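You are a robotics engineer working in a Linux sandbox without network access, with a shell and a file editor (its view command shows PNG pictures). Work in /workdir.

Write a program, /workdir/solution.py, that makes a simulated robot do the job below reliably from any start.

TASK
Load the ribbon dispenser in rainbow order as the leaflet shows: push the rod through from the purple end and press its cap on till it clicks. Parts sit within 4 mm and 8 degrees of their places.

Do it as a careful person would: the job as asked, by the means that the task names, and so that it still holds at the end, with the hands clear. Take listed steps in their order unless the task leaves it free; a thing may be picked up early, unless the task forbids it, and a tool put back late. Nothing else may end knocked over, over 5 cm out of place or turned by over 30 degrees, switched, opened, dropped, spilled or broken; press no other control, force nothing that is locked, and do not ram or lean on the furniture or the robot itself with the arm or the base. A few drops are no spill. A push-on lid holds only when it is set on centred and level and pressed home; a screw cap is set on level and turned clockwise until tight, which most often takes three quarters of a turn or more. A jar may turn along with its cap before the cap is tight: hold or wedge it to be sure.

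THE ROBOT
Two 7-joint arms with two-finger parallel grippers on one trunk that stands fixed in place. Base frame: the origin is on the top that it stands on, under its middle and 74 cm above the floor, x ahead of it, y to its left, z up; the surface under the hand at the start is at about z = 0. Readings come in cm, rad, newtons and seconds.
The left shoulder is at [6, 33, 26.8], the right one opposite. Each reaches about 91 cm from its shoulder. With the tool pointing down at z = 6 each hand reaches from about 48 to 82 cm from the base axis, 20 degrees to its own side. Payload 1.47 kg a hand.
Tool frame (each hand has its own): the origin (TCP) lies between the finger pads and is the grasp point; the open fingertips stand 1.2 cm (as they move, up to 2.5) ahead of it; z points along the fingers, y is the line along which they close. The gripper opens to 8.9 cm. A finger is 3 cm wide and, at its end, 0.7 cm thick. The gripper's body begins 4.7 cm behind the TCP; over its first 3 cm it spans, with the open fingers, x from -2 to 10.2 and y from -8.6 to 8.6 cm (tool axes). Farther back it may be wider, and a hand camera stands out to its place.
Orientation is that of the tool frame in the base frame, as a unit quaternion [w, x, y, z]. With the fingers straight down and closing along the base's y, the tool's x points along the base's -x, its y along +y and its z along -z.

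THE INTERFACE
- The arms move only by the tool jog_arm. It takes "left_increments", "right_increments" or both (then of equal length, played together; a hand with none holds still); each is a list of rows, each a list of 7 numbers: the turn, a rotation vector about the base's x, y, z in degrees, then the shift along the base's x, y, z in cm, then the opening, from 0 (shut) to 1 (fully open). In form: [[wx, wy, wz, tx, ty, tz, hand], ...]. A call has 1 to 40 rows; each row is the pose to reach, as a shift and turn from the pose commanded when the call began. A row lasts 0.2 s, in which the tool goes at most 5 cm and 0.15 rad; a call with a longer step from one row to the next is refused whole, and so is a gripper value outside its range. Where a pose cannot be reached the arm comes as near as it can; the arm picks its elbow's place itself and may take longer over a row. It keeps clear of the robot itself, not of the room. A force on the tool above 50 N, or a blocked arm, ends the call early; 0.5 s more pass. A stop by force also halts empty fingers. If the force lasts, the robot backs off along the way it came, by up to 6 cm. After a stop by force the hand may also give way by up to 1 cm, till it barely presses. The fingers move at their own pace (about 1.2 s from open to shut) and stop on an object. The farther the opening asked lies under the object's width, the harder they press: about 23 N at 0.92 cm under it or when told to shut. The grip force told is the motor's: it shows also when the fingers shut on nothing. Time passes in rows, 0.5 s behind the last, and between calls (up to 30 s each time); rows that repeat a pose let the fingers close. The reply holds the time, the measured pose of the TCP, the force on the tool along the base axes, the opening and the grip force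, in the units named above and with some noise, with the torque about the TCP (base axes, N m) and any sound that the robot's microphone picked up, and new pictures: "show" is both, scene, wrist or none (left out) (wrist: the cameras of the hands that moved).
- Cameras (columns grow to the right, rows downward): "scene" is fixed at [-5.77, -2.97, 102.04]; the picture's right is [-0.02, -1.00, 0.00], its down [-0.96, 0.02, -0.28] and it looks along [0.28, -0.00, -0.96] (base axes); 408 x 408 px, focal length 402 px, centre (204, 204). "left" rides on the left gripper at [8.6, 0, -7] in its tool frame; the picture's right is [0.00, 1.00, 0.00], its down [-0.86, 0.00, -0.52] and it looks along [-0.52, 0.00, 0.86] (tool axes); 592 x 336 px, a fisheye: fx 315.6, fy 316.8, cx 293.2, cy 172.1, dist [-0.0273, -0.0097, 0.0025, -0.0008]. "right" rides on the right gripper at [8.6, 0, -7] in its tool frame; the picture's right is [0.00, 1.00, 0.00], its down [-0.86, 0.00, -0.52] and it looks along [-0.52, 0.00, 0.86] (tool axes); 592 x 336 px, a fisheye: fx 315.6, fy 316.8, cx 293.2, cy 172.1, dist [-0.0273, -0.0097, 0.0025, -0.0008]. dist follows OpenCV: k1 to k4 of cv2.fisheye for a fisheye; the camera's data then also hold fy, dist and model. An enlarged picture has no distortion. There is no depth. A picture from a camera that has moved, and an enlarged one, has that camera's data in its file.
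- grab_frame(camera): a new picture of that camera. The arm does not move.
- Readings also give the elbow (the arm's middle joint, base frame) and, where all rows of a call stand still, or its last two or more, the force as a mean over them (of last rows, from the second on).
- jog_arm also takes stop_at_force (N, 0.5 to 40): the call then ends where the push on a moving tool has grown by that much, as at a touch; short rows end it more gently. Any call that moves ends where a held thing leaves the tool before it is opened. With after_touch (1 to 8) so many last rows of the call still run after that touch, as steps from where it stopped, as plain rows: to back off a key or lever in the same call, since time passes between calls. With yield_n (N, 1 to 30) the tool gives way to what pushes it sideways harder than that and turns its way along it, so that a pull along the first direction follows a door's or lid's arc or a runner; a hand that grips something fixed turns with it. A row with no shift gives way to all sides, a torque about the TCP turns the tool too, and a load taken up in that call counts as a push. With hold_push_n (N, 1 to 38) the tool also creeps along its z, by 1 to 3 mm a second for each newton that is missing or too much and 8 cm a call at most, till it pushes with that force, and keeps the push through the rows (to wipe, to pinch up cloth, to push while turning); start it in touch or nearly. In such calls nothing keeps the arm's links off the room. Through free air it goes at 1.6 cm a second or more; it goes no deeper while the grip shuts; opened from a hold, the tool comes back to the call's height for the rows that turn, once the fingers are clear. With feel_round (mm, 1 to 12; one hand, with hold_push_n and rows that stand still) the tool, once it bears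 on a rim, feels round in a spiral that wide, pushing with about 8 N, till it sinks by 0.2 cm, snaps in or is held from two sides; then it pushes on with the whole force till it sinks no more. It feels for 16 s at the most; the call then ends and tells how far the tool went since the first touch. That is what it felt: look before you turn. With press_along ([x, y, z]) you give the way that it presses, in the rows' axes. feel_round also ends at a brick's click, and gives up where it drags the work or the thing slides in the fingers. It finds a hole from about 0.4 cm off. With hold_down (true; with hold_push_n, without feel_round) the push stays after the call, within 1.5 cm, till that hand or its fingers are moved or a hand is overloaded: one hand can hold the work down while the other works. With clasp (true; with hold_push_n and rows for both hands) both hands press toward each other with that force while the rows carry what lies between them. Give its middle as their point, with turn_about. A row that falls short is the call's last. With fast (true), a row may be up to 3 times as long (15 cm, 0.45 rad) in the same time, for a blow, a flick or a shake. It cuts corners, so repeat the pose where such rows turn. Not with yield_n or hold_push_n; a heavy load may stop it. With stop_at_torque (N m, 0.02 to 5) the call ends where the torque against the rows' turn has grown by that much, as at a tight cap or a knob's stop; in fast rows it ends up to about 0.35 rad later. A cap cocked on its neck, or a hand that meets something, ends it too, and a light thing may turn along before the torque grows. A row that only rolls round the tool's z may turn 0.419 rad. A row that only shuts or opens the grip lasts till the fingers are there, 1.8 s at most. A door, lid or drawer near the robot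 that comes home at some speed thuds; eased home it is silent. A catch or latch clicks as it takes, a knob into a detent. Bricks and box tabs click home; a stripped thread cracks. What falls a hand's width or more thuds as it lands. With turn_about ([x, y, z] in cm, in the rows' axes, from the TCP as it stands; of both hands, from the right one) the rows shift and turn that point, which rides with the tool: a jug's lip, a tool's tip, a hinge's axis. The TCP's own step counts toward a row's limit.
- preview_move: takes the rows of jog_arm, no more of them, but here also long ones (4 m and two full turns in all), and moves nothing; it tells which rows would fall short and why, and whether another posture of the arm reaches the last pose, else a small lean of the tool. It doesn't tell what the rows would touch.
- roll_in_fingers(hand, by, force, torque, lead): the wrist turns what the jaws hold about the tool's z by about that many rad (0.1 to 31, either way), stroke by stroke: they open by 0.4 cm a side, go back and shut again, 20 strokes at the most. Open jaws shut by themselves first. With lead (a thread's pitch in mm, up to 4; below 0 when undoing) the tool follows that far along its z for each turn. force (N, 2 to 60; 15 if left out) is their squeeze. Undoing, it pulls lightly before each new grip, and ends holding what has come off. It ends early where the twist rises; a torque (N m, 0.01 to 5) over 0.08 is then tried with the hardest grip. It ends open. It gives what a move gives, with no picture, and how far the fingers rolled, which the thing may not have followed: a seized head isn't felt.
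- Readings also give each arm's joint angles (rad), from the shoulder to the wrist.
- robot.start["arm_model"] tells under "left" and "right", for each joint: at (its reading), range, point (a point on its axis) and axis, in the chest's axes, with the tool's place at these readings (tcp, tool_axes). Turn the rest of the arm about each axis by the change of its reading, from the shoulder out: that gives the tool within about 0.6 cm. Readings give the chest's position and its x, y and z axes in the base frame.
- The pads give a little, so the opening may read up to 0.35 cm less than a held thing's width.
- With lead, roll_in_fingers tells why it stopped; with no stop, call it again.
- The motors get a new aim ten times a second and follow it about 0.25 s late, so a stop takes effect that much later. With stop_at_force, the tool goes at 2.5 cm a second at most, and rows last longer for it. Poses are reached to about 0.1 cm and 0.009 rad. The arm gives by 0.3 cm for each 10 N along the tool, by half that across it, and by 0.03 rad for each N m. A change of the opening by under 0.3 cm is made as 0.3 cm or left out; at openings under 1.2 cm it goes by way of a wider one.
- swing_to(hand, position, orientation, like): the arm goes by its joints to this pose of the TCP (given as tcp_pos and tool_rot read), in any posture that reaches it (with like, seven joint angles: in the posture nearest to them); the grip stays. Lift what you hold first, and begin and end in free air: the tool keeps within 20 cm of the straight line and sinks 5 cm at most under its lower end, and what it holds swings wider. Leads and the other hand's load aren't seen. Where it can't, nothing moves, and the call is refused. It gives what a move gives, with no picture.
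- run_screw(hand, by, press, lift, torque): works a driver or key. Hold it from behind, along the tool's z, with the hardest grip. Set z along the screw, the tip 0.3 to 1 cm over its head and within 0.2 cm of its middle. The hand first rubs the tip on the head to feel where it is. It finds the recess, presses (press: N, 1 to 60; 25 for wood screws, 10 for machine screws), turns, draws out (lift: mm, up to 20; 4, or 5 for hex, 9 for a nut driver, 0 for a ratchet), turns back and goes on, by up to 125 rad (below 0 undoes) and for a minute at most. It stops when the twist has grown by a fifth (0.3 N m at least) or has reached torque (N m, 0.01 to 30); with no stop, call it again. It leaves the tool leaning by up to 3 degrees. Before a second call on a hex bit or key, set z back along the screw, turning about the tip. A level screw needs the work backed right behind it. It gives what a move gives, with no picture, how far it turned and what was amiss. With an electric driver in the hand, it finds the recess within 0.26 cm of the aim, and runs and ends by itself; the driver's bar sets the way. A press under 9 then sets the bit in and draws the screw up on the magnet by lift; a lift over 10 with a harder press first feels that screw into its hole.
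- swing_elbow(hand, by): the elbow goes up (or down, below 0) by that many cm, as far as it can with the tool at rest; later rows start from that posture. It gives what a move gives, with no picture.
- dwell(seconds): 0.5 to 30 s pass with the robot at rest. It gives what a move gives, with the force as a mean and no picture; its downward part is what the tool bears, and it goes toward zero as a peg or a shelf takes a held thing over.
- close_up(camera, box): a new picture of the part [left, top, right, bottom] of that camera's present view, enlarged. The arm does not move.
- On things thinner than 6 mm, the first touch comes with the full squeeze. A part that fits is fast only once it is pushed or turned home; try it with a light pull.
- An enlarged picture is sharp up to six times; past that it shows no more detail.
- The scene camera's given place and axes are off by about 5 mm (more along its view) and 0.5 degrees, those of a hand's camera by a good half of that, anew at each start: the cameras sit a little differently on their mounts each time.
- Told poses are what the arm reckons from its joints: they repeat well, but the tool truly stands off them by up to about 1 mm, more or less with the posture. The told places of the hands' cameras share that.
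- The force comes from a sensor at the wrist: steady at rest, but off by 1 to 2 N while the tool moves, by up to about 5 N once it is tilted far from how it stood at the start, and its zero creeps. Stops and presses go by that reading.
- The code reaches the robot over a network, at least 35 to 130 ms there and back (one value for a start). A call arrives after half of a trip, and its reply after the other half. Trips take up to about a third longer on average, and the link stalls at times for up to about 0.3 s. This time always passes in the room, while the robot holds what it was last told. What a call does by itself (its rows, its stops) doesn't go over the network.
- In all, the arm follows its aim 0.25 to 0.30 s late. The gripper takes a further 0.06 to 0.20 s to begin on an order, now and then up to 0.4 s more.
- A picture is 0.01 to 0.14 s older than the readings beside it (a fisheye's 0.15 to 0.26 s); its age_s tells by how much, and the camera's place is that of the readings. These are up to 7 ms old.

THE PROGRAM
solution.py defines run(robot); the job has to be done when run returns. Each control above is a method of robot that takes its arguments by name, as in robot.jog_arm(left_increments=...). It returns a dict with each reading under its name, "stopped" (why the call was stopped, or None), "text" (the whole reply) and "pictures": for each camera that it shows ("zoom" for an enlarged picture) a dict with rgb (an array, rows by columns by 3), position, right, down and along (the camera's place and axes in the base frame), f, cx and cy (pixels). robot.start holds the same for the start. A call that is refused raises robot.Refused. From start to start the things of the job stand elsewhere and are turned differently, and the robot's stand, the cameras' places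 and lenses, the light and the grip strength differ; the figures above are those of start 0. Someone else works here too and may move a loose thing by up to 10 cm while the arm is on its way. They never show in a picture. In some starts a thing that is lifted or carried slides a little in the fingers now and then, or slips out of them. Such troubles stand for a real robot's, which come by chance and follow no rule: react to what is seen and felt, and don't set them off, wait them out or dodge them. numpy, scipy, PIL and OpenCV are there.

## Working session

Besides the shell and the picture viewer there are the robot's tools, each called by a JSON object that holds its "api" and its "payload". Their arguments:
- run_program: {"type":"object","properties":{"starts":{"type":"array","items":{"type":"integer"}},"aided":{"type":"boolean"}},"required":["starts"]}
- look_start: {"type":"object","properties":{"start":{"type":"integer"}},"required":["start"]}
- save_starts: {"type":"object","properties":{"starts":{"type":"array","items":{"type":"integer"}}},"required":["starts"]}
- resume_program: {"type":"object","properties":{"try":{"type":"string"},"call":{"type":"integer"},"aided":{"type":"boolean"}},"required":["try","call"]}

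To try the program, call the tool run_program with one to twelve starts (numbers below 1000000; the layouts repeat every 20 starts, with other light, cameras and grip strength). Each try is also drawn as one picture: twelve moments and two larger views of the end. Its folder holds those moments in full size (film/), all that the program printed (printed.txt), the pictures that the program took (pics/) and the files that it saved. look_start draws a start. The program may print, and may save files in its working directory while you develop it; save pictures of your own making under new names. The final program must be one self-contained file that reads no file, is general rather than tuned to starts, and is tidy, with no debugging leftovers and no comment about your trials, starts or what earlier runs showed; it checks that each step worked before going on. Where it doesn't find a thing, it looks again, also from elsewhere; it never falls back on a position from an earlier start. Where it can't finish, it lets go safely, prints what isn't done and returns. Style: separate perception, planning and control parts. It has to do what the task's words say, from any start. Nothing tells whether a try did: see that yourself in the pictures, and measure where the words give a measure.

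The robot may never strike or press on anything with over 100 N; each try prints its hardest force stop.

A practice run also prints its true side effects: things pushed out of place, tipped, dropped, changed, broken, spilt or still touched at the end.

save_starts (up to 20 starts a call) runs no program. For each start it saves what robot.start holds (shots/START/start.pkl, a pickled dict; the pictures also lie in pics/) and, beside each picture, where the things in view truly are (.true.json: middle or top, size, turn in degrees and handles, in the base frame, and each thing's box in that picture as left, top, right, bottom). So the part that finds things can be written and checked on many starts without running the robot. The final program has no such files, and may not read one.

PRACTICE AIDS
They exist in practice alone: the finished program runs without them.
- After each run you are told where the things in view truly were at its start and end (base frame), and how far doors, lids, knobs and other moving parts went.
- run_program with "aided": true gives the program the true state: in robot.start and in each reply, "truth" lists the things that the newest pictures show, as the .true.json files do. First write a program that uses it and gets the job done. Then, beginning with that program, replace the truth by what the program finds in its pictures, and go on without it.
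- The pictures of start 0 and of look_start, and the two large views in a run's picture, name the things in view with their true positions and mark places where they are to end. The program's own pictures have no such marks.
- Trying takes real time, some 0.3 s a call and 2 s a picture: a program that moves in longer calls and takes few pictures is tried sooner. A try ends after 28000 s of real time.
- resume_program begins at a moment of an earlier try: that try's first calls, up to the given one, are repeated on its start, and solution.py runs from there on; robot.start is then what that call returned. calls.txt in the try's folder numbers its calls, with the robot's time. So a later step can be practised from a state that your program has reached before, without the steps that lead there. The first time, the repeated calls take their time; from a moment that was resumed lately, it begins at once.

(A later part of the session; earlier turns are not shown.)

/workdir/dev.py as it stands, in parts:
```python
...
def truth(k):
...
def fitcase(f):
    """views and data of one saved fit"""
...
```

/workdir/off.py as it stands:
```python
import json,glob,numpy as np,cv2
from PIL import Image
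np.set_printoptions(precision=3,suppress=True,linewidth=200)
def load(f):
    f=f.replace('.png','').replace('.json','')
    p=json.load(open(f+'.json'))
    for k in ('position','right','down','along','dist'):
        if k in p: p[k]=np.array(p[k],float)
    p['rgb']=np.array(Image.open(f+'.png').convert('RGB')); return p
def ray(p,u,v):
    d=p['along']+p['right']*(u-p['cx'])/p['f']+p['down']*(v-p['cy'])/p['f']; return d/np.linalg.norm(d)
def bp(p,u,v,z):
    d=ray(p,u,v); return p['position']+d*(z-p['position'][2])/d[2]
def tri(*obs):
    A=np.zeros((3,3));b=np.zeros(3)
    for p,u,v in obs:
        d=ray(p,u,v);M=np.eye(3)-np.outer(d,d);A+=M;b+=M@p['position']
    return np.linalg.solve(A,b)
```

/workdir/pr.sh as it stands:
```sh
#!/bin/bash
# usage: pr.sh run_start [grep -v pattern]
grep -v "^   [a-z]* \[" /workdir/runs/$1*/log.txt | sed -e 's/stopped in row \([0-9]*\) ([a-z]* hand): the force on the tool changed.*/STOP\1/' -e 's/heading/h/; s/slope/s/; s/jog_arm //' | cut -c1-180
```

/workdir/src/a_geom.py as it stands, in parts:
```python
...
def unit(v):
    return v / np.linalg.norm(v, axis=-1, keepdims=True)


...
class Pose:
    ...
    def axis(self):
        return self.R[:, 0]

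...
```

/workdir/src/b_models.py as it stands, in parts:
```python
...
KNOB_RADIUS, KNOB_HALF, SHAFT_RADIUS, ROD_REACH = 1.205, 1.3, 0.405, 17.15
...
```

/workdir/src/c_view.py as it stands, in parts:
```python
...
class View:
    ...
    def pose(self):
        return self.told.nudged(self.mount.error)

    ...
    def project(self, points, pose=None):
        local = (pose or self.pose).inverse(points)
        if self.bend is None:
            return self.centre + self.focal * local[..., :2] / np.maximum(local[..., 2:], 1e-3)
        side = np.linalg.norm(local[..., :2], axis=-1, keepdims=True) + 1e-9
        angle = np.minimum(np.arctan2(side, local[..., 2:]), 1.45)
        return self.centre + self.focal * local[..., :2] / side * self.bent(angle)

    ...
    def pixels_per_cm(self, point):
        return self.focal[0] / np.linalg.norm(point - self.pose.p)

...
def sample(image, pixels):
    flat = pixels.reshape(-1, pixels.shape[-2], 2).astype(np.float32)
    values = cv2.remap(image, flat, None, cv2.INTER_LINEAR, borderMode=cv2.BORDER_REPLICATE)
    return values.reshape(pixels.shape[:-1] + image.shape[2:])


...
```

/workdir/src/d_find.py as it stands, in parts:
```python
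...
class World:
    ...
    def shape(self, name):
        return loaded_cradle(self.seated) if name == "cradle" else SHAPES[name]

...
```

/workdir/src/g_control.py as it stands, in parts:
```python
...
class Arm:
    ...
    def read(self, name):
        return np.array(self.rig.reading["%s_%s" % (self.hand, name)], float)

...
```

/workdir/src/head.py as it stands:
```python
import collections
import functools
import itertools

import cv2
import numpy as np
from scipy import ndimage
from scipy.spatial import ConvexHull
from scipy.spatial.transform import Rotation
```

```bash
cd /workdir; cat t_debug.py dev.py f1.py p1.py fits.py; ls runs shots v | head -150
```

```text
import time, os, pickle
np.set_printoptions(precision=2,suppress=True,linewidth=200)
_T={'truth':[], 'n':0, 'calls':0}
def _true(name):
    key={'cradle':'dispenser cradle','rod':'wooden rod','cap':'purple end cap'}.get(name,name+' ribbon spool')
    for t in _T['truth'] or []:
        if t['name']==key: return t
def _cmp(name,shape,pose):
    t=_true(name)
    if not t: return ''
    mid={'cradle':[0,0,2.9],'rod':[7.95,0,0]}.get(name,[0,0,0]); d=(pose(mid)-t['centre'])@pose.upright.R
    a=np.degrees(pose.yaw)-t['yaw']-(90 if name in RAINBOW else 180 if name=='cap' else 0)
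    return ' err %s %.1f'%(d,(a+90)%180-90 if name in RAINBOW else (a+180)%360-180)
class _Spy:
    def __init__(s,robot):
        s._r=robot
        if 'left' not in robot.start.get('pictures',{}) or 'right' not in robot.start['pictures']:
            s.start=dict(robot.start); s.start['pictures']={h:robot.grab_frame(camera=h)['pictures'][h] for h in ('left','right')}; _T['calls']+=2
    def __getattr__(s,k):
        v=getattr(s._r,k)
        if not callable(v) or k=='Refused': return v
        def call(**a):
            r=v(**a); _T['calls']+=1
            if r.get('truth'): _T['truth']=r['truth']
            extra={x:r[x] for x in r if 'sound' in x.lower() or 'hear' in x.lower()}
            if k in('jog_arm','swing_to'):
                h='left' if ('left_increments' in a or a.get('hand')=='left') else 'right'
                if r['stopped'] or extra or 'stop_at_force' in a or 'hold_push_n' in a:
                    print('   #%d t%.0f %s %s p%s f%s gap %.2f %s %s'%(_T['calls'],r['time'],k,h,np.array(r[h+'_tcp_pos']),np.array(r[h+'_force']),r[h+'_finger_gap'],(r['stopped'] or '')[:80],extra or ''))
                if 'click' in r['text'] or 'thud' in r['text']: print('   TEXT',[l for l in r['text'].split('\n') if 'click' in l or 'thud' in l], [x for x in r if not x.startswith(('left','right'))])
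            return r
        return call
def _overlay(view,shape,pose,others,name):
    im=np.ascontiguousarray(np.clip(view.rgb*min(3,170/np.percentile(view.rgb,90)),0,255).astype(np.uint8))
    e=Edges(view,shape,pose,others,2,False)
    for p,w in zip(view.project(pose(e.points)),e.weight): cv2.circle(im,tuple(np.round(p).astype(int).tolist()),1,(0,255,255) if w>0.3 else (255,0,0),-1)
    cv2.imwrite('fit%03d_%s.jpg'%(_T['n'],name),im[...,::-1]); _T['n']+=1
_fit=fit
def _measure(self,name,shape,pose,views,freedom,slack,others,_m=Handler.measure):
    global fit
    def spy(*a):
        p,s=_fit(*a); print('  fit%03d #%d %s %s moved %s sup %s%s'%(_T['n'],_T['calls'],name,p,pose.inverse(p.p),s,_cmp(name,shape,p)))
        pickle.dump(dict(name=name,seated=self.world.seated,pose=(pose.p,pose.R),fit=(p.p,p.R),freedom=freedom,slack=slack,truth=_T['truth'],
            loose={n:(q.p,q.R) for n,q in self.world.poses.items()},loads=[(x.load.name,(x.pose*x.load.pose).p,(x.pose*x.load.pose).R) for x in self.rig.arms if x.load],
            views=[dict(call=v.call,error=v.mount.error,balance=v.mount.balance,hands=v.hs) for v in views]),open('fit%03d.pkl'%_T['n'],'wb'))
        for v in views: _overlay(v,shape,p,others,name)
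        return p,s
    fit=spy
    try: return _m(self,name,shape,pose,views,freedom,slack,others)
    finally: fit=_fit
Handler.measure=_measure
def _close_up(self,points,_c=Camera.close_up):
    v=_c(self,points); v.call=_T['calls']; v.hs=[(round(a.gap,1),a.pose.p,a.pose.R) for a in self.arm.rig.arms]; return v
Camera.close_up=_close_up
def _trace(cls,n,after=None):
    f=getattr(cls,n)
    def g(self,*a,**k):
        print('#%d cpu%.0f %s %s'%(_T['calls'],time.process_time(),n,' '.join(x if isinstance(x,str) else x.hand if isinstance(x,Arm) else '%s c%.1f -> %s'%(x.arm.hand,x.grip.cost,x.goal) if isinstance(x,Transfer) else '' for x in a)))
        r=f(self,*a,**k)
        if after: after(self)
        return r
    setattr(cls,n,g)
def _show(self):
    print('  seated',self.world.seated,'cal',[a.camera.calibrated for a in self.rig.arms])
    for n,p in self.world.poses.items(): print('  ',n,p)
_trace(Handler,'survey',_show)
for _n in ('take','lay_down','let_go'): _trace(Handler,_n)
for _n in ('move_cradle','load_spool','insert_rod','press_cap','recover'):
    if hasattr(Job,_n): _trace(Job,_n)
_run=run
def run(robot):
    import builtins
    log=open('log.txt','w'); real=builtins.print
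    def both(*a,**k):
        real(*a,file=log,flush=True)
        if not str(a[0]).startswith((' ','#')): real('#%d'%_T['calls'],*a)
    globals()['print']=both
    _run(_Spy(robot))
import glob,re,sys,json,pickle,time
from off import load
SRC=[f for f in ['src/head.py']+sorted(glob.glob('src/?_*.py'))]
for f in SRC: exec(compile(open(f).read(),f,'exec'))
from PIL import Image
np.set_printoptions(precision=3,suppress=True,linewidth=200)
def truth(k):
    T={}
    for f in glob.glob('shots/%d/pics/*.true.json'%k):
        for t in json.load(open(f))['things']:
            if t['name']=='leaflet' and t['centre'][1]<-30: continue
            T[t['name']]=t
    P={}
    for n,t in T.items():
        c=np.array(t['centre']); y=np.radians(t['yaw'])
        if n=='dispenser cradle': P['cradle']=Pose.level([c[0],c[1],0],y)
        elif 'ribbon spool' in n: P[n.split()[0]]=Pose.level([c[0],c[1],4.22],y+np.pi/2)
        elif n=='wooden rod': P['rod']=Pose.level(c-7.9*np.array([np.cos(y),np.sin(y),0]),y)
        elif n=='purple end cap': P['cap']=Pose.level(c,y+np.pi)
    return P,T
def overlay(view,bodies,scale=1,edges=()):
    im=np.ascontiguousarray(cv2.resize(np.clip(view.rgb*min(3,170/np.percentile(view.rgb,90)),0,255).astype(np.uint8),None,fx=scale,fy=scale,interpolation=cv2.INTER_CUBIC))
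    for i,(shape,pose) in enumerate(bodies):
        e=Edges(view,shape,pose,[b for j,b in enumerate(bodies) if j!=i],1,False)
        for p in view.project(pose(e.points)): cv2.circle(im,tuple(np.round((p+0.5)*scale-0.5).astype(int).tolist()),1 if scale>1 else 0,(0,255,255),-1)
    for e in edges:
        for p,w in zip(e.found,e.weight):
            if w>0.2: cv2.circle(im,tuple(np.round((p+0.5)*scale-0.5).astype(int).tolist()),0,(255,0,0),-1)
    return im
def sheet(ims,cols,out='v/m.png'):
    H=max(i.shape[0] for i in ims); W=max(i.shape[1] for i in ims); rows=-(-len(ims)//cols)
    S=np.zeros((rows*H,cols*W,3),np.uint8)
    for k,i in enumerate(ims): S[k//cols*H:k//cols*H+i.shape[0],k%cols*W:k%cols*W+i.shape[1]]=i
    Image.fromarray(S).save(out)
def rundir(k,runs=('005','006','007')):
    for r in runs:
        g=glob.glob('runs/%s_start%d'%(r,k))
        if g: return g[0]
def survey_files(k):
    d=rundir(k)
    return sorted(glob.glob(d+'/pics/*_left.png'))[1:3+(k>11)]+sorted(glob.glob(d+'/pics/*_right.png'))[1:3+(k>11)]
DEBUG=False; MERIT=[]
def survey_views(k):
    M=pickle.load(open('cal5.pkl','rb')); V=[]; mounts={}
    for f in survey_files(k):
        h='left' if 'left' in f else 'right'; p=load(f)
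        if h not in mounts:
            m=mounts[h]=Mount(.2,.004); m.error=M[k,h]
            rgb=p['rgb'].reshape(-1,3)+1.0
            m.balance=(1/np.median(rgb/rgb.mean(1,keepdims=True),0)).astype(np.float32)
        v=View(p,mounts[h]); v.hands=[(hand_shape(8.9),v.told*HAND_CAMERA.inverse)]; V.append(v)
    return V
def err(name,pose,true):
    d=true.inverse(pose.p); a=np.degrees(wrap(pose.yaw-true.yaw))
    if name not in('cradle','rod','cap'): a=(a+90)%180-90
    return '%s %.2f/%.0f'%(name[:3],np.linalg.norm(d),a)
def fitcase(f):
    """views and data of one saved fit"""
    import os
    D=pickle.load(open(f,'rb')); d=os.path.dirname(f)
    calls=[int(l.split()[0]) for l in open(d+'/calls.txt') if 'close_up' in l]; pics=sorted(glob.glob(d+'/pics/*_zoom.png'),key=lambda s:int(os.path.basename(s).split('_')[0]))
    V=[]
    for v in D['views']:
        m=Mount(.2,.004); m.error=v['error']; m.balance=v['balance']
        V.append(View(load(pics[calls.index(v['call'])]),m,[(hand_shape(g),Pose(p,R)) for g,p,R in v['hands']]))
    n=D['name']; D['V']=V; D['shape']=loaded_cradle(D['seated']) if n=='cradle' else SHAPES[n]
    sh=lambda m: loaded_cradle(D['seated']) if m=='cradle' else SHAPES[m]
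    D['others']=[(sh(m),Pose(*p)) for m,p in D['loose'].items() if m!=n]+[(sh(m),Pose(p,R)) for m,p,R in D['loads'] if m!=n]
    key={'cradle':'dispenser cradle','rod':'wooden rod','cap':'purple end cap'}.get(n,n+' ribbon spool')
    D['true']=next((np.array(t['centre']) for t in D['truth'] if t['name']==key),None)
    D['pose']=Pose(*D['pose']); D['fit']=Pose(*D['fit'])
    return D
def run_views(d,nums):
    """survey views of a run; mounts from the finger close-ups"""
    d=glob.glob('runs/'+d+'*')[0]; V=[]; mounts={}
    files=sorted(glob.glob(d+'/pics/*.png'),key=lambda s:int(s.split('/')[-1].split('_')[0]))
    for i,f in enumerate(files):
        h=f.split('_')[-1][:-4]
        if h in('left','right') and h not in mounts and i+1<len(files) and 'zoom' in files[i+1]:
            m=mounts[h]=Mount(.2,.004); rgb=load(f)['rgb'].reshape(-1,3)+1.0
            m.balance=(1/np.median(rgb/rgb.mean(1,keepdims=True),0)).astype(np.float32)
            calibrate(View(load(files[i+1]),m),View(load(f),m).told*HAND_CAMERA.inverse)
    for n in nums:
        f=glob.glob(d+'/pics/%03d_*.png'%n)[0]; v=View(load(f),mounts[f.split('_')[-1][:-4]])
        v.hands=[(hand_shape(8.9),v.told*HAND_CAMERA.inverse)]; V.append(v)
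    return V
exec(open('dev.py').read())
for k in [int(a) for a in sys.argv[1:] if a[0]!='-']:
    V=survey_views(k); P,T=truth(k); t=time.time(); w=World(); w.survey(V,[])
    pickle.dump(({n:(p.p,p.R) for n,p in w.poses.items()},w.clutter),open('v/world%d.pkl'%k,'wb'))
    print(k,round(time.time()-t,1),' | '.join(err(n,w.poses[n],P[n]) if n in w.poses else n+' MISSING' for n in SHAPES),flush=True)
exec(open('dev.py').read())
class FakeRobot:
    def __init__(s,k): s.start=pickle.load(open('shots/%d/start.pkl'%k,'rb'))
def load_world(k):
    P,H=pickle.load(open('v/world%d.pkl'%k,'rb')); w=World(); w.poses={n:Pose(*p) for n,p in P.items()}; w.clutter=H
    T,_=truth(k); w.poses['cap']=T['cap']
    w.clutter[(np.abs(GRID[...,1])>37)&(GRID[...,1]<46)&(GRID[...,0]<45)]=0
    for n in filter(w.on_a_rest,w.poses): w.clutter=np.where(around(n,w.poses[n])<3,np.minimum(w.clutter,w.poses[n].p[2]-.4),w.clutter)
    return w
def gd(t):
    if t is None: return 'NONE'
    g=t.grip
    return '%s(%.1f,c%.1f)'%(t.arm.hand[0],g.tool.p[0],g.cost)
if __name__=='__main__':
  for k in [int(a) for a in sys.argv[1:]]:
    t0=time.time(); rig=Rig(FakeRobot(k)); w=load_world(k); out=[]
    if workable(rig,w): out.append('stay')
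    else:
        goals=work_places(rig,w)
        t=plan_transfer(rig.arms,w.poses['cradle'],working_grips('cradle'),goals,Space(w,taking='cradle'))
        out.append('cradle %s n%d %.0fs'%(gd(t),len(goals),time.time()-t0))
        if t: w.poses['cradle']=t.goal; out.append('%.0f,%.0f,%.0f room %.1f %.1f'%(*t.goal.p[:2],np.degrees(t.goal.yaw),*[sp.room(t.goal(p)) for sp,p in work_needs(w)]))
        else: print(k,out); continue
    c=w.poses['cradle']; ex=c(work_needs(w)[1][1])
    pickle.dump((c.p,c.R,ex),open('v/plan%d.pkl'%k,'wb'))
    for n in ('red','blue','orange','green','yellow'):
        sp=Space(w,['cradle'],n); ts=[]
        for f in (0,np.pi):
            ts.append(plan_transfer(rig.arms,w.poses[n]*Pose.level([0,0,0],f),working_grips(n,w.seated),[(0,c*home(n))],sp))
        out.append(n[:3]+' '+gd(ts[0])[0]+gd(ts[1])[0]); w.seat(n)
    for n,arm in crew(rig,c).items():
        sp=Space(w,taking=n)
        t=plan_transfer([arm],w.poses[n],working_grips(n),[(0,w.poses[n])],sp)
        if t: out.append(n+' ok')
        else:
            goals=free_places(w,n,arm)
            t=plan_transfer(rig.arms,w.poses[n],any_grips(n),goals,sp)
            out.append(n+' reloc %d '%len(goals)+gd(t))
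        w.seat(n)
    print(k,round(time.time()-t0),' | '.join(out),flush=True)
import sys,glob,cv2,numpy as np
# usage: fits.py rundir size cols idx...
d=glob.glob('runs/'+sys.argv[1]+'*')[0]; S=int(sys.argv[2]); cols=int(sys.argv[3]); ims=[]
for i in sys.argv[4:]:
    f=glob.glob(d+'/**/fit%03d_*'%int(i),recursive=True)[0]; im=cv2.imread(f); k=S/max(im.shape[:2])
    im=cv2.resize(im,None,fx=k,fy=k,interpolation=cv2.INTER_AREA); c=np.zeros((S,S,3),np.uint8); c[:im.shape[0],:im.shape[1]]=im
    cv2.putText(c,f.split('/')[-1][3:-4],(5,20),0,0.7,(0,255,0),2); ims.append(c)
while len(ims)%cols: ims.append(np.zeros((S,S,3),np.uint8))
cv2.imwrite('v/m.png',np.vstack([np.hstack(ims[i:i+cols]) for i in range(0,len(ims),cols)]))
runs:
002_start8
003_start8
004_start8
005_start0
005_start1
005_start2
006_start10
006_start11
006_start3
006_start4
006_start5
006_start6
006_start7
006_start8
006_start9
007_start12
007_start13
007_start14
007_start15
007_start16
007_start17
007_start18
007_start19
008_start3
009_start3
010_start3
011_start3
012_start3
013_start3
014_start3
015_start3

shots:
0
1
10
11
12
13
14
15
16
17
18
19
2
3
4
5
6
7
8
9

v:
a.txt
b.txt
c0.png
c1.png
c2.png
d0.png
d1.png
d2.png
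d3.png
d4.png
d5.png
d6.png
d7.png
d8.png
f1a.txt
f1b.txt
m.png
m2.png
o1.txt
o2.txt
plan0.pkl
plan1.pkl
plan10.pkl
plan11.pkl
plan12.pkl
plan13.pkl
plan14.pkl
plan15.pkl
plan16.pkl
plan17.pkl
plan18.pkl
plan19.pkl
plan2.pkl
plan3.pkl
plan4.pkl
plan5.pkl
plan7.pkl
plan8.pkl
plan9.pkl
r0.png
r1.png
r2.png
r3.png
r4.png
s0.png
s1.png
s2.png
sc0.png
sc1.png
sc2.png
sc3.png
world0.pkl
world1.pkl
world10.pkl
world11.pkl
world12.pkl
world13.pkl
world14.pkl
world15.pkl
world16.pkl
world17.pkl
world18.pkl
world19.pkl
world2.pkl
world3.pkl
world4.pkl
world5.pkl
world6.pkl
world7.pkl
world8.pkl
world9.pkl
```

View /workdir/start0/pics/000_scene.png

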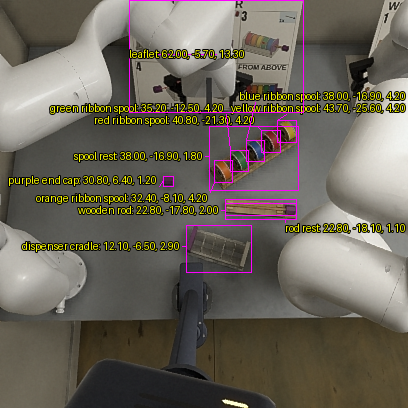

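```bash
cd /workdir; ./pr.sh 015_start3 | tail -60; tail -5 runs/015_start3/calls.txt | cut -c1-150; wc -l runs/015_start3/calls.txt; head -3 runs/015_start3/calls.txt | cut -c1-150
```

```text
  fit028 #200 cradle [26.04 23.97 8.50] h 44.9 s -0.1 moved [ 0.04 -0.01 -0.46] sup [0.48] err [ 0.01 -0.04  0.  ] -0.1
#200 cpu195 lay_down left 
  fit029 #203 cradle [39.97 -13.94 8.40] h 74.9 s 0.1 moved [0.01 0.01 0.01] sup [0.48] err [0.05 0.05 0.  ] -0.1
   #204 t867 left p[ 39.95 -14.04   4.67] f[ 0.   0.2 -5.1] gap 6.00  
   #205 t870 left p[ 39.95 -14.     4.07] f[-0.5 -0.2 -4.8] gap 6.00 STOP8
#205 cpu196 let_go left
  fit030 #208 cradle [40.03 -14.06 -0.04] h 75.1 s -0.4 moved [-0.05 -0.04 -0.04] sup [0.69] err [-0.03 -0.04 -0.04] 0.1
#208 cpu197 press_cap 
#208 cpu198 take cap right c0.0 -> [37.06 -25.19 4.23] h 75.1 s -0.4
  fit031 #214 cap [35.03 -30.86 1.06] h 74.2 s 0.8 moved [ 0.02 -0.   -0.1 ] sup [0.68] err [-0.15 -0.07 -0.14] -179.8
  fit032 #216 cap [35.02 -30.87 1.13] h 74.1 s 4.5 moved [-0.01  0.    0.06] sup [0.7] err [-0.16 -0.07 -0.06] -179.9
   #218 t891 right p[ 34.79 -31.62   2.84] f[-0.2  0.3  0.8] gap 3.96  
  fit033 #222 cap [35.11 -30.77 10.66] h 74.3 s 5.5 moved [ 0.14 -0.01 -0.12] sup [0.59] err [ 0.    0.   -0.25] 87.3
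  fit034 #228 cradle [40.02 -14.02 -0.10] h 75.1 s -0.0 moved [ 0.04  0.02 -0.1 ] sup [0.72] err [-0.01 -0.02 -0.1 ] 0.1
   #230 t910 left p[43.23 -2.15  7.5 ] f[-0.2  0.3  0.1] gap 0.00 STOP2
the left hand did not get to its goal (STOP2
#230 cpu202 recover 
#230 cpu202 lay_down right 
  fit035 #233 cap [34.99 -30.89 10.65] h 74.3 s 4.3 moved [-0.   -0.   -0.02] sup [0.57] err [-0.01  0.01 -0.25] 135.3
   #234 t918 right p[ 34.71 -31.75   3.59] f[-0.3  0.1  0.5] gap 2.39  
   #235 t920 right p[ 34.73 -31.77   2.86] f[-0.4  0.2  1.1] gap 2.39 STOP10
#235 cpu203 let_go right
  fit036 #238 cap [34.94 -31.06 1.13] h 74.0 s 4.9 moved [-0.21  0.03  0.02] sup [0.66] err [-0.18  0.01 -0.06] -180.0
#238 cpu204 survey 
  seated ('red', 'orange', 'yellow', 'green', 'blue') cal [np.True_, np.True_]
#267 cpu262 move_cradle 
#267 cpu294 take cradle right c0.0 -> [26.00 24.00 0.00] h 45.0 s 0.0
  fit037 #271 cradle [39.88 -14.09 -0.07] h 75.0 s 0.2 moved [-0.02  0.17 -0.07] sup [0.63] err [-0.12  0.09 -0.07] -0.0
  fit038 #273 cradle [39.91 -14.08 -0.02] h 74.9 s -0.0 moved [ 0.01 -0.03 -0.02] sup [0.63] err [-0.1   0.07 -0.02] -0.1
   #275 t1012 right p[ 39.86 -14.09   3.56] f[-0.3  0.2  0.8] gap 7.59  
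  fit039 #279 cradle [39.81 -13.94 8.87] h 74.9 s 0.8 moved [ 0.13  0.12 -0.01] sup [0.43] err [-0.01  0.11 -0.03] -0.1
#279 cpu297 lay_down right 
  fit040 #282 cradle [25.98 24.00 8.84] h 45.2 s 0.2 moved [-0.03 -0.02  0.02] sup [0.45] err [0.04 0.08 0.04] 0.2
   #283 t1027 right p[26.   23.83  4.23] f[-0.3  0.1 -4.4] gap 6.00  
   #284 t1029 right p[26.04 23.87  3.75] f[-0.4 -0.1 -4.1] gap 6.00 STOP8
#284 cpu299 let_go right
  fit041 #287 cradle [25.94 23.96 -0.01] h 45.1 s -0.0 moved [-0.07  0.02 -0.01] sup [0.6] err [ 0.    0.08 -0.01] 0.1
#287 cpu299 insert_rod 
#287 cpu300 take rod left c0.0 -> [44.22 42.31 4.17] h -134.9 s 0.0
  fit042 #293 rod [42.59 -4.92 4.05] h -106.0 s 1.0 moved [-0.03  0.03  0.09] sup [0.] err [32.52 23.17 -0.47] 152.0
the rod is not as expected
#293 cpu302 recover 
#293 cpu302 survey 
  seated ('red', 'orange', 'yellow', 'green', 'blue') cal [np.True_, np.True_]
#319 cpu341 move_cradle 
#319 cpu368 take cradle left c0.0 -> [40.00 -14.00 0.00] h 75.0 s 0.0
  fit043 #323 cradle [26.01 23.90 -0.04] h 45.2 s 0.3 moved [ 0.11  0.01 -0.04] sup [0.63] err [-0.01 -0.01 -0.04] 0.2
  fit044 #325 cradle [26.03 23.92 0.02] h 45.2 s 0.3 moved [0.03 0.   0.02] sup [0.62] err [ 0.02 -0.01  0.02] 0.2
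   #327 t1123 left p[25.96 23.9   3.6 ] f[-0.4  0.   0. ] gap 7.59  
  fit045 #331 cradle [25.87 23.94 8.94] h 45.4 s -2.8 moved [-0.14  0.08 -0.  ] sup [0.22] err [0.04 0.12 0.64] 0.4
the cradle is not as expected
#331 cpu371 recover 
#331 cpu371 lay_down left 
  fit046 #334 cradle [25.93 23.94 8.92] h 45.9 s -1.6 moved [-0.09  0.05 -0.03] sup [0.16] err [0.04 0.08 0.72] 0.9
the cradle is not as expected
#334 cpu373 survey 
  seated () cal [np.True_, np.True_]
#359 cpu410 lay_down left 
the cradle has slipped out
#361 cpu410 recover 
619 1162.6 s grab_frame
620 1166.2 s swing_to
621 1168.0 s jog_arm
622 1199.8 s swing_to
623 1200.8 s jog_arm
623 runs/015_start3/calls.txt
1 5.8 s swing_to
2 6.9 s jog_arm
3 12.6 s swing_to
```

```bash
cd /workdir; python3 - <<'E'
exec(open('dev.py').read())
for k in range(20):
    P,T=truth(k)
    print(k,' '.join('%s(%.0f,%.0f,%.0f)'%(n[:3],*P[n].p[:2],np.degrees(P[n].yaw)) for n in ('cradle','rod','cap')),'rest(%.0f,%.0f,%.0f)'%(*T['spool rest']['centre'][:2],T['spool rest']['yaw']), [n for n in T if not any(s in n for s in ('spool','rod','cap','cradle','leaflet'))][:3] if k<3 else '')
print(json.dumps(T['purple end cap']), json.dumps(T['wooden rod']), json.dumps(T['rod rest']),json.dumps(T['spool rest']),json.dumps(T['leaflet']))
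E
```

```text
0 cra(12,-6,72) rod(22,-26,84) cap(31,6,-91) rest(38,-17,-57) ['letter a block', 'thumb nut', 'letter o block']
1 cra(34,-12,-1) rod(10,-3,66) cap(21,17,-83) rest(28,17,-89) ['letter a block', 'thumb nut', 'letter o block']
2 cra(34,16,-94) rod(17,7,88) cap(36,30,-109) rest(45,16,-94) ['letter a block']
3 cra(37,-25,-141) rod(15,-8,93) cap(24,13,-78) rest(35,7,-107) 
4 cra(34,18,-98) rod(24,-8,90) cap(25,21,-89) rest(37,-6,-93) 
5 cra(34,9,83) rod(12,1,50) cap(27,7,-95) rest(46,7,-87) 
6 cra(30,2,88) rod(13,-2,57) cap(19,20,-78) rest(40,9,-94) 
7 cra(38,-18,-15) rod(20,-3,56) cap(31,16,-97) rest(41,13,-105) 
8 cra(33,7,-90) rod(32,-21,86) cap(30,24,-79) rest(45,-1,-88) 
9 cra(26,-18,122) rod(16,-3,84) cap(14,25,-107) rest(27,20,-94) 
10 cra(22,10,178) rod(24,-15,106) cap(20,20,-84) rest(35,-10,-102) 
11 cra(34,-9,-72) rod(16,-10,77) cap(32,16,-63) rest(45,3,-93) 
12 cra(34,22,174) rod(22,-14,84) cap(13,-5,-65) rest(33,-6,-90) 
13 cra(34,-19,-22) rod(17,-6,82) cap(19,18,-100) rest(33,5,-73) 
14 cra(27,-6,-96) rod(18,-13,108) cap(25,8,-69) rest(40,-0,-90) 
15 cra(35,-19,91) rod(28,0,128) cap(32,25,-120) rest(37,6,-85) 
16 cra(13,-10,-69) rod(31,-28,94) cap(28,-5,-59) rest(41,7,-73) 
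17 cra(28,11,-175) rod(16,-14,70) cap(15,14,-53) rest(43,7,-82) 
18 cra(42,15,-172) rod(16,-24,58) cap(21,0,-71) rest(37,-12,-119) 
19 cra(13,9,3) rod(27,-11,83) cap(23,20,-67) rest(42,-7,-75) 
{"name": "purple end cap", "centre": [22.8, 20.0, 1.2], "size": [2.4, 2.4, 2.6], "yaw": 113.0, "tilt": 90, "foot_top_z": [0.0, 2.4], "box": [257, -86, 288, -60]} {"name": "wooden rod", "centre": [27.5, -3.0, 2.0], "size": [2.4, 2.4, 18.4], "yaw": 83.0, "tilt": 90, "foot_top_z": [0.8, 3.2], "box": [36, -44, 164, 23]} {"name": "rod rest", "centre": [27.5, -3.4, 1.1], "size": [18.5, 3.6, 2.2], "yaw": -97.0, "tilt": 0, "foot_top_z": [0.0, 2.2], "box": [39, -47, 168, 31]} {"name": "spool rest", "centre": [41.8, -6.9, 1.8], "size": [25.0, 7.2, 3.6], "yaw": -75.0, "tilt": 0, "foot_top_z": [0.0, 3.6], "box": [28, 33, 175, 142]} {"name": "leaflet", "centre": [61.3, 10.3, 13.3], "size": [42.0, 19.3, 26.5], "yaw": -89.0, "tilt": 0, "foot_top_z": [0.0, 26.5], "box": [32, 149, 387, 371]}
```

```bash
cd /workdir; ls runs/00[234]_start8/pics/*.png | head -60; ls pics | head; cat off.py | head -20
```

```text
runs/002_start8/pics/000_left.png
runs/002_start8/pics/000_right.png
runs/002_start8/pics/000_scene.png
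runs/002_start8/pics/001_scene.png
runs/002_start8/pics/002_scene.png
runs/002_start8/pics/003_zoom.png
runs/002_start8/pics/004_zoom.png
runs/002_start8/pics/005_zoom.png
runs/002_start8/pics/007_left.png
runs/002_start8/pics/008_zoom.png
runs/002_start8/pics/009_zoom.png
runs/002_start8/pics/010_zoom.png
runs/002_start8/pics/011_zoom.png
runs/002_start8/pics/012_zoom.png
runs/002_start8/pics/014_left.png
runs/002_start8/pics/015_zoom.png
runs/002_start8/pics/018_zoom.png
runs/002_start8/pics/020_zoom.png
runs/002_start8/pics/024_zoom.png
runs/002_start8/pics/025_zoom.png
runs/002_start8/pics/026_zoom.png
runs/002_start8/pics/028_zoom.png
runs/003_start8/pics/000_left.png
runs/003_start8/pics/000_right.png
runs/003_start8/pics/000_scene.png
runs/003_start8/pics/005_right.png
runs/003_start8/pics/006_zoom.png
runs/003_start8/pics/008_right.png
runs/003_start8/pics/009_zoom.png
runs/003_start8/pics/011_right.png
runs/003_start8/pics/012_zoom.png
runs/003_start8/pics/015_right.png
runs/003_start8/pics/016_zoom.png
runs/003_start8/pics/018_right.png
runs/003_start8/pics/019_zoom.png
runs/003_start8/pics/021_right.png
runs/003_start8/pics/022_zoom.png
runs/003_start8/pics/025_right.png
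runs/003_start8/pics/026_zoom.png
runs/003_start8/pics/031_right.png
runs/003_start8/pics/032_zoom.png
runs/003_start8/pics/035_right.png
runs/003_start8/pics/036_zoom.png
runs/003_start8/pics/038_right.png
runs/003_start8/pics/039_zoom.png
runs/003_start8/pics/041_right.png
runs/003_start8/pics/042_zoom.png
runs/003_start8/pics/045_right.png
runs/003_start8/pics/046_zoom.png
runs/003_start8/pics/048_right.png
runs/003_start8/pics/049_zoom.png
runs/003_start8/pics/051_right.png
runs/003_start8/pics/052_zoom.png
runs/003_start8/pics/055_right.png
runs/003_start8/pics/056_zoom.png
runs/003_start8/pics/061_left.png
runs/003_start8/pics/062_zoom.png
runs/003_start8/pics/064_left.png
runs/003_start8/pics/065_zoom.png
runs/003_start8/pics/068_left.png
import json,glob,numpy as np,cv2
from PIL import Image
np.set_printoptions(precision=3,suppress=True,linewidth=200)
def load(f):
    f=f.replace('.png','').replace('.json','')
    p=json.load(open(f+'.json'))
    for k in ('position','right','down','along','dist'):
        if k in p: p[k]=np.array(p[k],float)
    p['rgb']=np.array(Image.open(f+'.png').convert('RGB')); return p
def ray(p,u,v):
    d=p['along']+p['right']*(u-p['cx'])/p['f']+p['down']*(v-p['cy'])/p['f']; return d/np.linalg.norm(d)
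def bp(p,u,v,z):
    d=ray(p,u,v); return p['position']+d*(z-p['position'][2])/d[2]
def tri(*obs):
    A=np.zeros((3,3));b=np.zeros(3)
    for p,u,v in obs:
        d=ray(p,u,v);M=np.eye(3)-np.outer(d,d);A+=M;b+=M@p['position']
    return np.linalg.solve(A,b)
```

```bash
cd /workdir; python3 - <<'E'
import cv2,numpy as np
fs=['003','004','005','008','009','010']
ims=[cv2.imread('runs/002_start8/pics/%s_zoom.png'%f) for f in fs]
out=[]
for im in ims:
    k=420/max(im.shape[:2]); im=cv2.resize(im,None,fx=k,fy=k,interpolation=cv2.INTER_AREA); c=np.zeros((420,420,3),np.uint8); c[:im.shape[0],:im.shape[1]]=im; out.append(c)
cv2.imwrite('v/m.png',np.vstack([np.hstack(out[:3]),np.hstack(out[3:])]))
E
```

```text
(no output)
```

View /workdir/v/m.png

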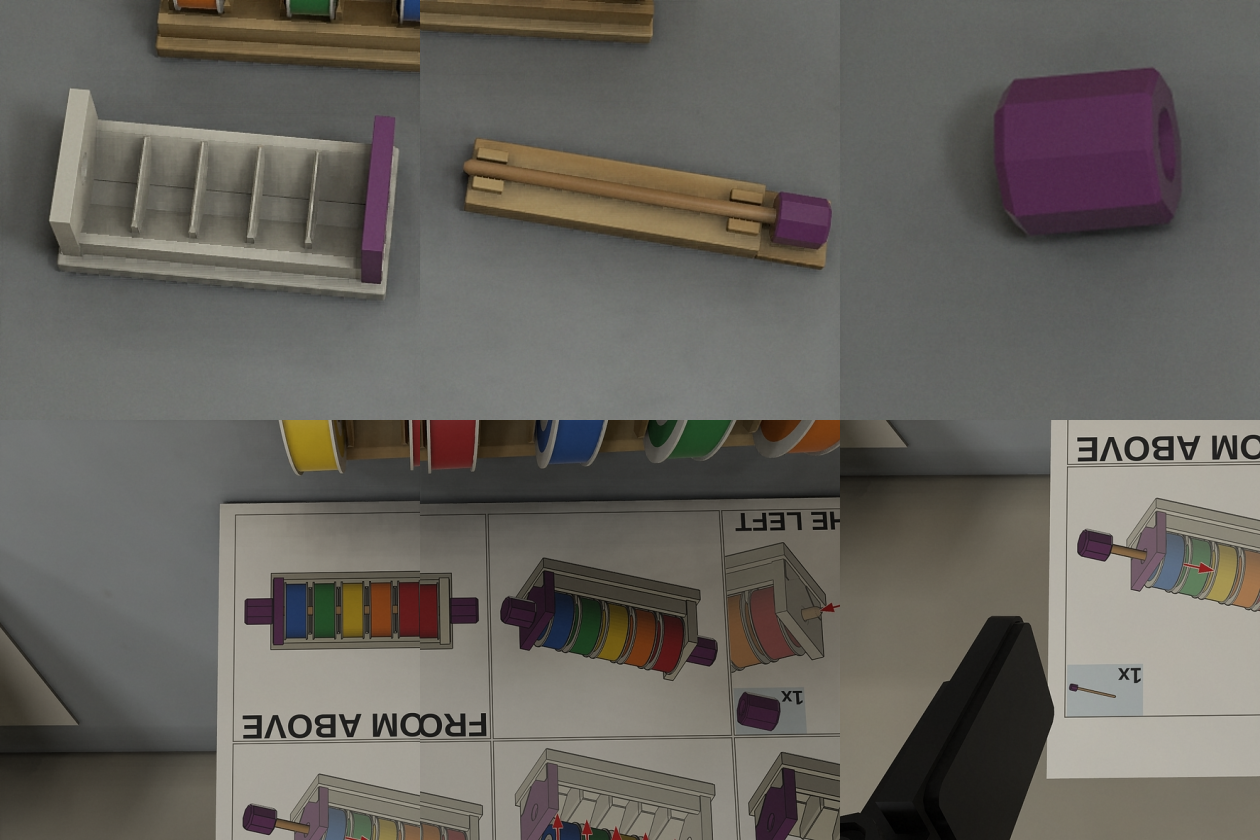

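```bash
cd /workdir; ./pr.sh 015_start3 | head -62; cat shots/0/pics/000_scene.true.json | head -c 600
```

```text
#2 cpu1 survey 
  seated ('red', 'orange', 'yellow', 'green', 'blue') cal [np.True_, np.True_]
#32 cpu36 insert_rod 
#32 cpu37 take rod left c0.0 -> [44.93 4.93 4.11] h -105.2 s -0.0
  fit000 #36 rod [14.96 -8.65 2.02] h 93.3 s 0.1 moved [-0.04 -0.02  0.15] sup [0.83] err [-0.11  0.1   0.03] 0.3
  fit001 #38 rod [14.97 -8.64 1.97] h 93.3 s 0.2 moved [ 0.01 -0.01 -0.04] sup [0.86] err [-0.1   0.1   0.01] 0.3
   #40 t540 left p[15.03 -9.32  3.73] f[-0.5 -0.2  0.2] gap 4.00  
  fit002 #44 rod [14.95 -8.58 10.78] h 93.3 s 0.1 moved [ 0.04  0.02 -0.05] sup [0.74] err [-0.04  0.01 -0.01] 84.3
  fit003 #47 rod [44.82 4.83 10.78] h -105.5 s -2.2 moved [ 0.08 -0.05  0.08] sup [0.87] err [ 0.02  0.01 -0.02] 6.5
  fit004 #50 cradle [38.08 -20.11 -0.03] h 74.9 s 0.1 moved [-0.06  0.03 -0.03] sup [0.68] err [-0.12 -0.01 -0.03] -0.1
   #52 t559 left p[45.1   5.74  5.86] f[-0.5  0.4  0.1] gap 2.39  
  fit005 #58 cradle [38.07 -20.08 -0.02] h 74.7 s -0.1 moved [ 0.03  0.02 -0.02] sup [0.6  0.72] err [-0.07  0.01 -0.02] -0.3
  fit007 #58 rod [44.86 4.81 4.14] h -105.1 s -0.1 moved [ 0.11  0.03 -0.05] sup [0.78 0.77] err [ 0.17  0.04 -0.07] 9.9
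  fit009 #62 cradle [38.08 -20.12 -0.02] h 74.8 s -0.2 moved [-0.04 -0.02 -0.02] sup [0.81] err [-0.11 -0.01 -0.03] -0.2
   #64 t575 right p[ 35.49 -29.38   5.05] f[-0.3  0.3  0.4] gap 2.97  
   #65 t576 right p[ 35.73 -28.85   5.07] f[-0.2  0.4  0.5] gap 2.97  
   #67 t585 left p[ 40.51 -11.32   5.92] f[0.3 3.4 0.7] gap 2.39  
#68 cpu42 let_go left
  fit010 #72 cradle [38.01 -20.39 -0.01] h 74.8 s -0.2 moved [-0.28 -0.   -0.01] sup [0.79] err [ 0.02 -0.   -0.01] -0.2
  fit011 #73 rod [40.23 -12.14 4.04] h -105.0 s 0.2 moved [ 0.02 -0.01 -0.13] sup [0.87] err [ 0.03 -0.03 -0.04] -88.0
#73 cpu43 press_cap 
#73 cpu43 take cap right c0.0 -> [34.99 -31.52 4.23] h 74.8 s -0.2
  fit012 #79 cap [24.46 13.25 1.01] h 102.4 s 1.4 moved [ 0.05 -0.09  0.  ] sup [0.59] err [-0.06 -0.05 -0.19] -179.6
  fit013 #81 cap [24.47 13.28 1.09] h 102.5 s 4.5 moved [ 0.03 -0.01  0.08] sup [0.7] err [-0.04 -0.06 -0.11] -179.5
   #83 t608 right p[24.64 12.51  2.79] f[-0.2  0.3  0.3] gap 3.96  
  fit014 #87 cap [24.45 13.40 10.76] h 103.1 s 5.4 moved [ 0.14 -0.   -0.05] sup [0.52] err [-0.02 -0.05 -0.14] 83.1
  fit015 #93 cradle [38.04 -20.38 -0.12] h 75.0 s -0.1 moved [ 0.02 -0.03 -0.12] sup [0.9] err [ 0.04 -0.03 -0.12] 0.0
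   #95 t629 left p[41.24 -8.51  5.56] f[-0.3  0.   0.1] gap 0.00  
   #96 t631 left p[40.99 -9.21  5.6 ] f[ 0.  -0.1  0.1] gap 0.00  
  fit016 #97 cradle [37.99 -20.61 -0.01] h 74.8 s -0.2 moved [-0.24 -0.01 -0.01] sup [0.8] err [-0.2  -0.04 -0.01] -0.2
   #98 t635 right p[ 34.77 -32.41   5.96] f[-0.1  0.4  0.2] gap 2.39  
  fit017 #99 cap [35.00 -31.72 4.17] h 75.6 s -1.1 moved [-0.04 -0.03  0.02] sup [0.65] err [-0.02 -0.   -0.13] 176.6
   #101 t643 right p[ 35.41 -29.14   5.84] f[ -7.2 -23.3   3.2] gap 2.39  
time: 642.8
left_tcp_pos: [41.54, -8.22, 5.55]
left_tool_rot: [-0.005, 0.791, 0.611, 0.005]
left_force: [1.2, 17.9, 5.8]
left_wrist_torque: [0.14, -0.03, -0.08]
left_finger_gap: 0.0
left_grip_force: 22.4
left_joint angles: [0.867, 0.482, -0.007, 1.92, -0.01, 0.75, 2.187]
left_elbow: [17.8, 19.11, 50.4]
right_tcp_pos: [35.41, -29.14, 5.84]
right_tool_rot: [-0.008, -0.594, 0.804, -0.004]
right_force: [-7.2, -23.3, 3.2]
right_wrist_torque: [-0.34, 0.04, 0.0]
right_finger_gap: 2.39
right_grip_force: 27.9
right_joint angles: [0.049, -0.223, 0.096, 2.847, 0.014, 0.529, 1.998]
right_elbow: [4.61, -32.6, 56.5]
right joints allow a turn about the tool's z of: [1.222, -5.934]
chest position: [0.01, 0.0, 26.82]
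chest axes: [[1.0, 0.0, 0.0001], [0.0, 1.0, 0.0], [-0.0001, 0.0, 1.0]]
#103 cpu47 let_go right
  fit018 #107 cradle [38.06 -20.37 -0.07] h 74.0 s 0.0 moved [ 0.25 -0.01 -0.07] sup [0.82] err [-0.08  0.02 -0.07] -0.0
  fit019 #108 cap [35.62 -28.63 4.13] h 76.1 s -0.1 moved [-0.06  0.06  0.01] sup [0.] err [ 2.16 -0.11  2.94] -177.9
the cap is not as expected
#108 cpu48 recover 
#108 cpu48 survey 
  seated ('red', 'orange', 'yellow', 'green', 'blue') cal [np.True_, np.True_]
#136 cpu101 move_cradle 
#136 cpu134 take cradle right c0.0 -> [26.00 24.00 0.00] h 45.0 s 0.0
{"time_s": 0.0, "things": [{"name": "dispenser cradle", "centre": [12.1, -6.5, 2.9], "size": [15.0, 7.2, 5.8], "yaw": 72.0, "tilt": 0, "foot_top_z": [0.0, 5.8], "box": [186, 225, 251, 272]}, {"name": "red ribbon spool", "centre": [40.8, -21.3, 4.2], "size": [5.3, 5.3, 2.1], "yaw": 33.0, "tilt": 90, "foot_top_z": [1.5, 6.9], "box": [261, 130, 280, 152]}, {"name": "orange ribbon spool", "centre": [32.4, -8.1, 4.2], "size": [5.3, 5.3, 2.1], "yaw": 33.0, "tilt": 90, "foot_top_z": [1.5, 6.9], "box": [214, 160, 232, 182]}, {"name": "yellow ribbon spool", "centre": [43.7, -25.6, 4.2], "size": [5.3, 5
```

```bash
cd /workdir; cp -r src src_v1; cat > c1.py <<'E'
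exec(open('dev.py').read())
import os
def facestat(view,cap):
    out=[]
    spots=np.array([[0,r*np.sin(a),r*np.cos(a)] for r in (0.15,0.35,0.55,0.75) for a in np.arange(12)*np.pi/6])
    for end in (1,-1):
        face=cap(X*end*KNOB_HALF); facing=end*cap.axis@unit(view.pose.p-face)
        if facing>0.1:
            v=sample(view.hsv[...,2],view.project(cap(X*end*KNOB_HALF+spots)))
            lo,hi=np.percentile(v,[10,90]); out.append('end%d facing %.2f px/cm %.0f lo/hi %.2f hi %.2f'%(end,facing,view.pixels_per_cm(face),lo/hi,hi))
    return out
for i in (12,13,14,17,31,32,33,35,36):
    D=fitcase('runs/015_start3/fit%03d.pkl'%i)
    print(i,facestat(D['V'][0],D['fit']))
E
python3 c1.py; python3 fits.py 015_start3 400 3 12 13 14
```

```text
Traceback (most recent call last):
  File "/workdir/c1.py", line 13, in <module>
    D=fitcase('runs/015_start3/fit%03d.pkl'%i)
  File "<string>", line 65, in fitcase
ValueError: 79 is not in list
```

View /workdir/v/m.png

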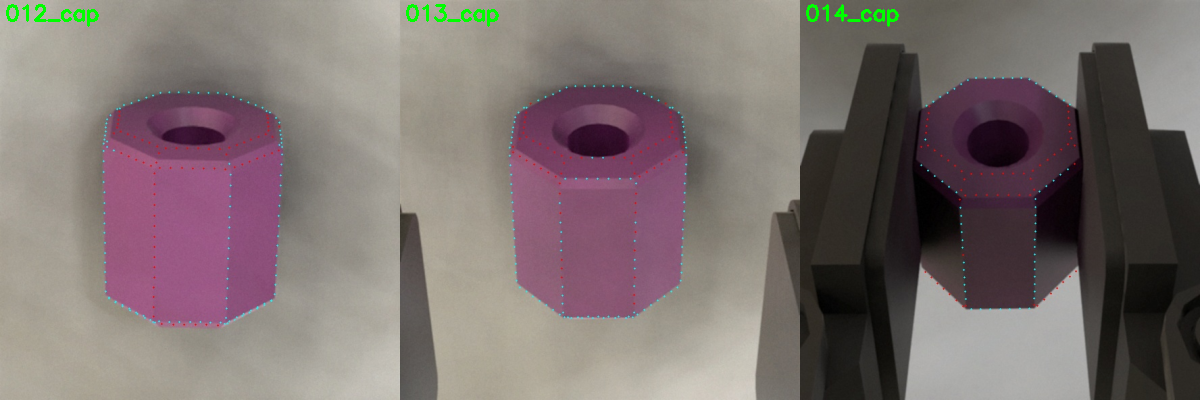

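```bash
cd /workdir; df -h . | tail -1; du -sh runs; ls runs/015_start3/pics | head -8; grep -c close_up runs/015_start3/calls.txt; ls runs/015_start3/pics/*zoom.png | wc -l
python3 - <<'E'
import re
s=open('dev.py').read()
s=s.replace("""    V=[]
    for v in D['views']:""","""    V=[]; calls=calls[len(calls)-len(pics):]; off=int(os.environ.get('OFF',0))
    for v in D['views']:""").replace("pics[calls.index(v['call'])]","pics[v['zoom'] if 'zoom' in v else calls.index(v['call']+off)]")
open('dev.py','w').write(s)
E
OFF=262 python3 c1.py
```

```text
/dev/vda        252G  1.9G   80G   3% /
388M	runs
297_zoom.json
297_zoom.png
298_left.json
298_left.png
299_right.json
299_right.png
305_left.json
305_left.png
101
50
12 ['end-1 facing 0.37 px/cm 107 lo/hi 0.42 hi 0.24']
13 ['end-1 facing 0.49 px/cm 106 lo/hi 0.40 hi 0.24']
14 ['end-1 facing 0.66 px/cm 101 lo/hi 0.31 hi 0.24']
17 ['end-1 facing 0.67 px/cm 102 lo/hi 0.32 hi 0.29']
31 ['end-1 facing 0.37 px/cm 107 lo/hi 0.47 hi 0.30']
32 ['end-1 facing 0.48 px/cm 106 lo/hi 0.38 hi 0.27']
33 ['end-1 facing 0.66 px/cm 100 lo/hi 0.28 hi 0.25']
35 ['end-1 facing 0.66 px/cm 102 lo/hi 0.30 hi 0.26']
36 ['end-1 facing 0.34 px/cm 108 lo/hi 0.61 hi 0.33']
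```

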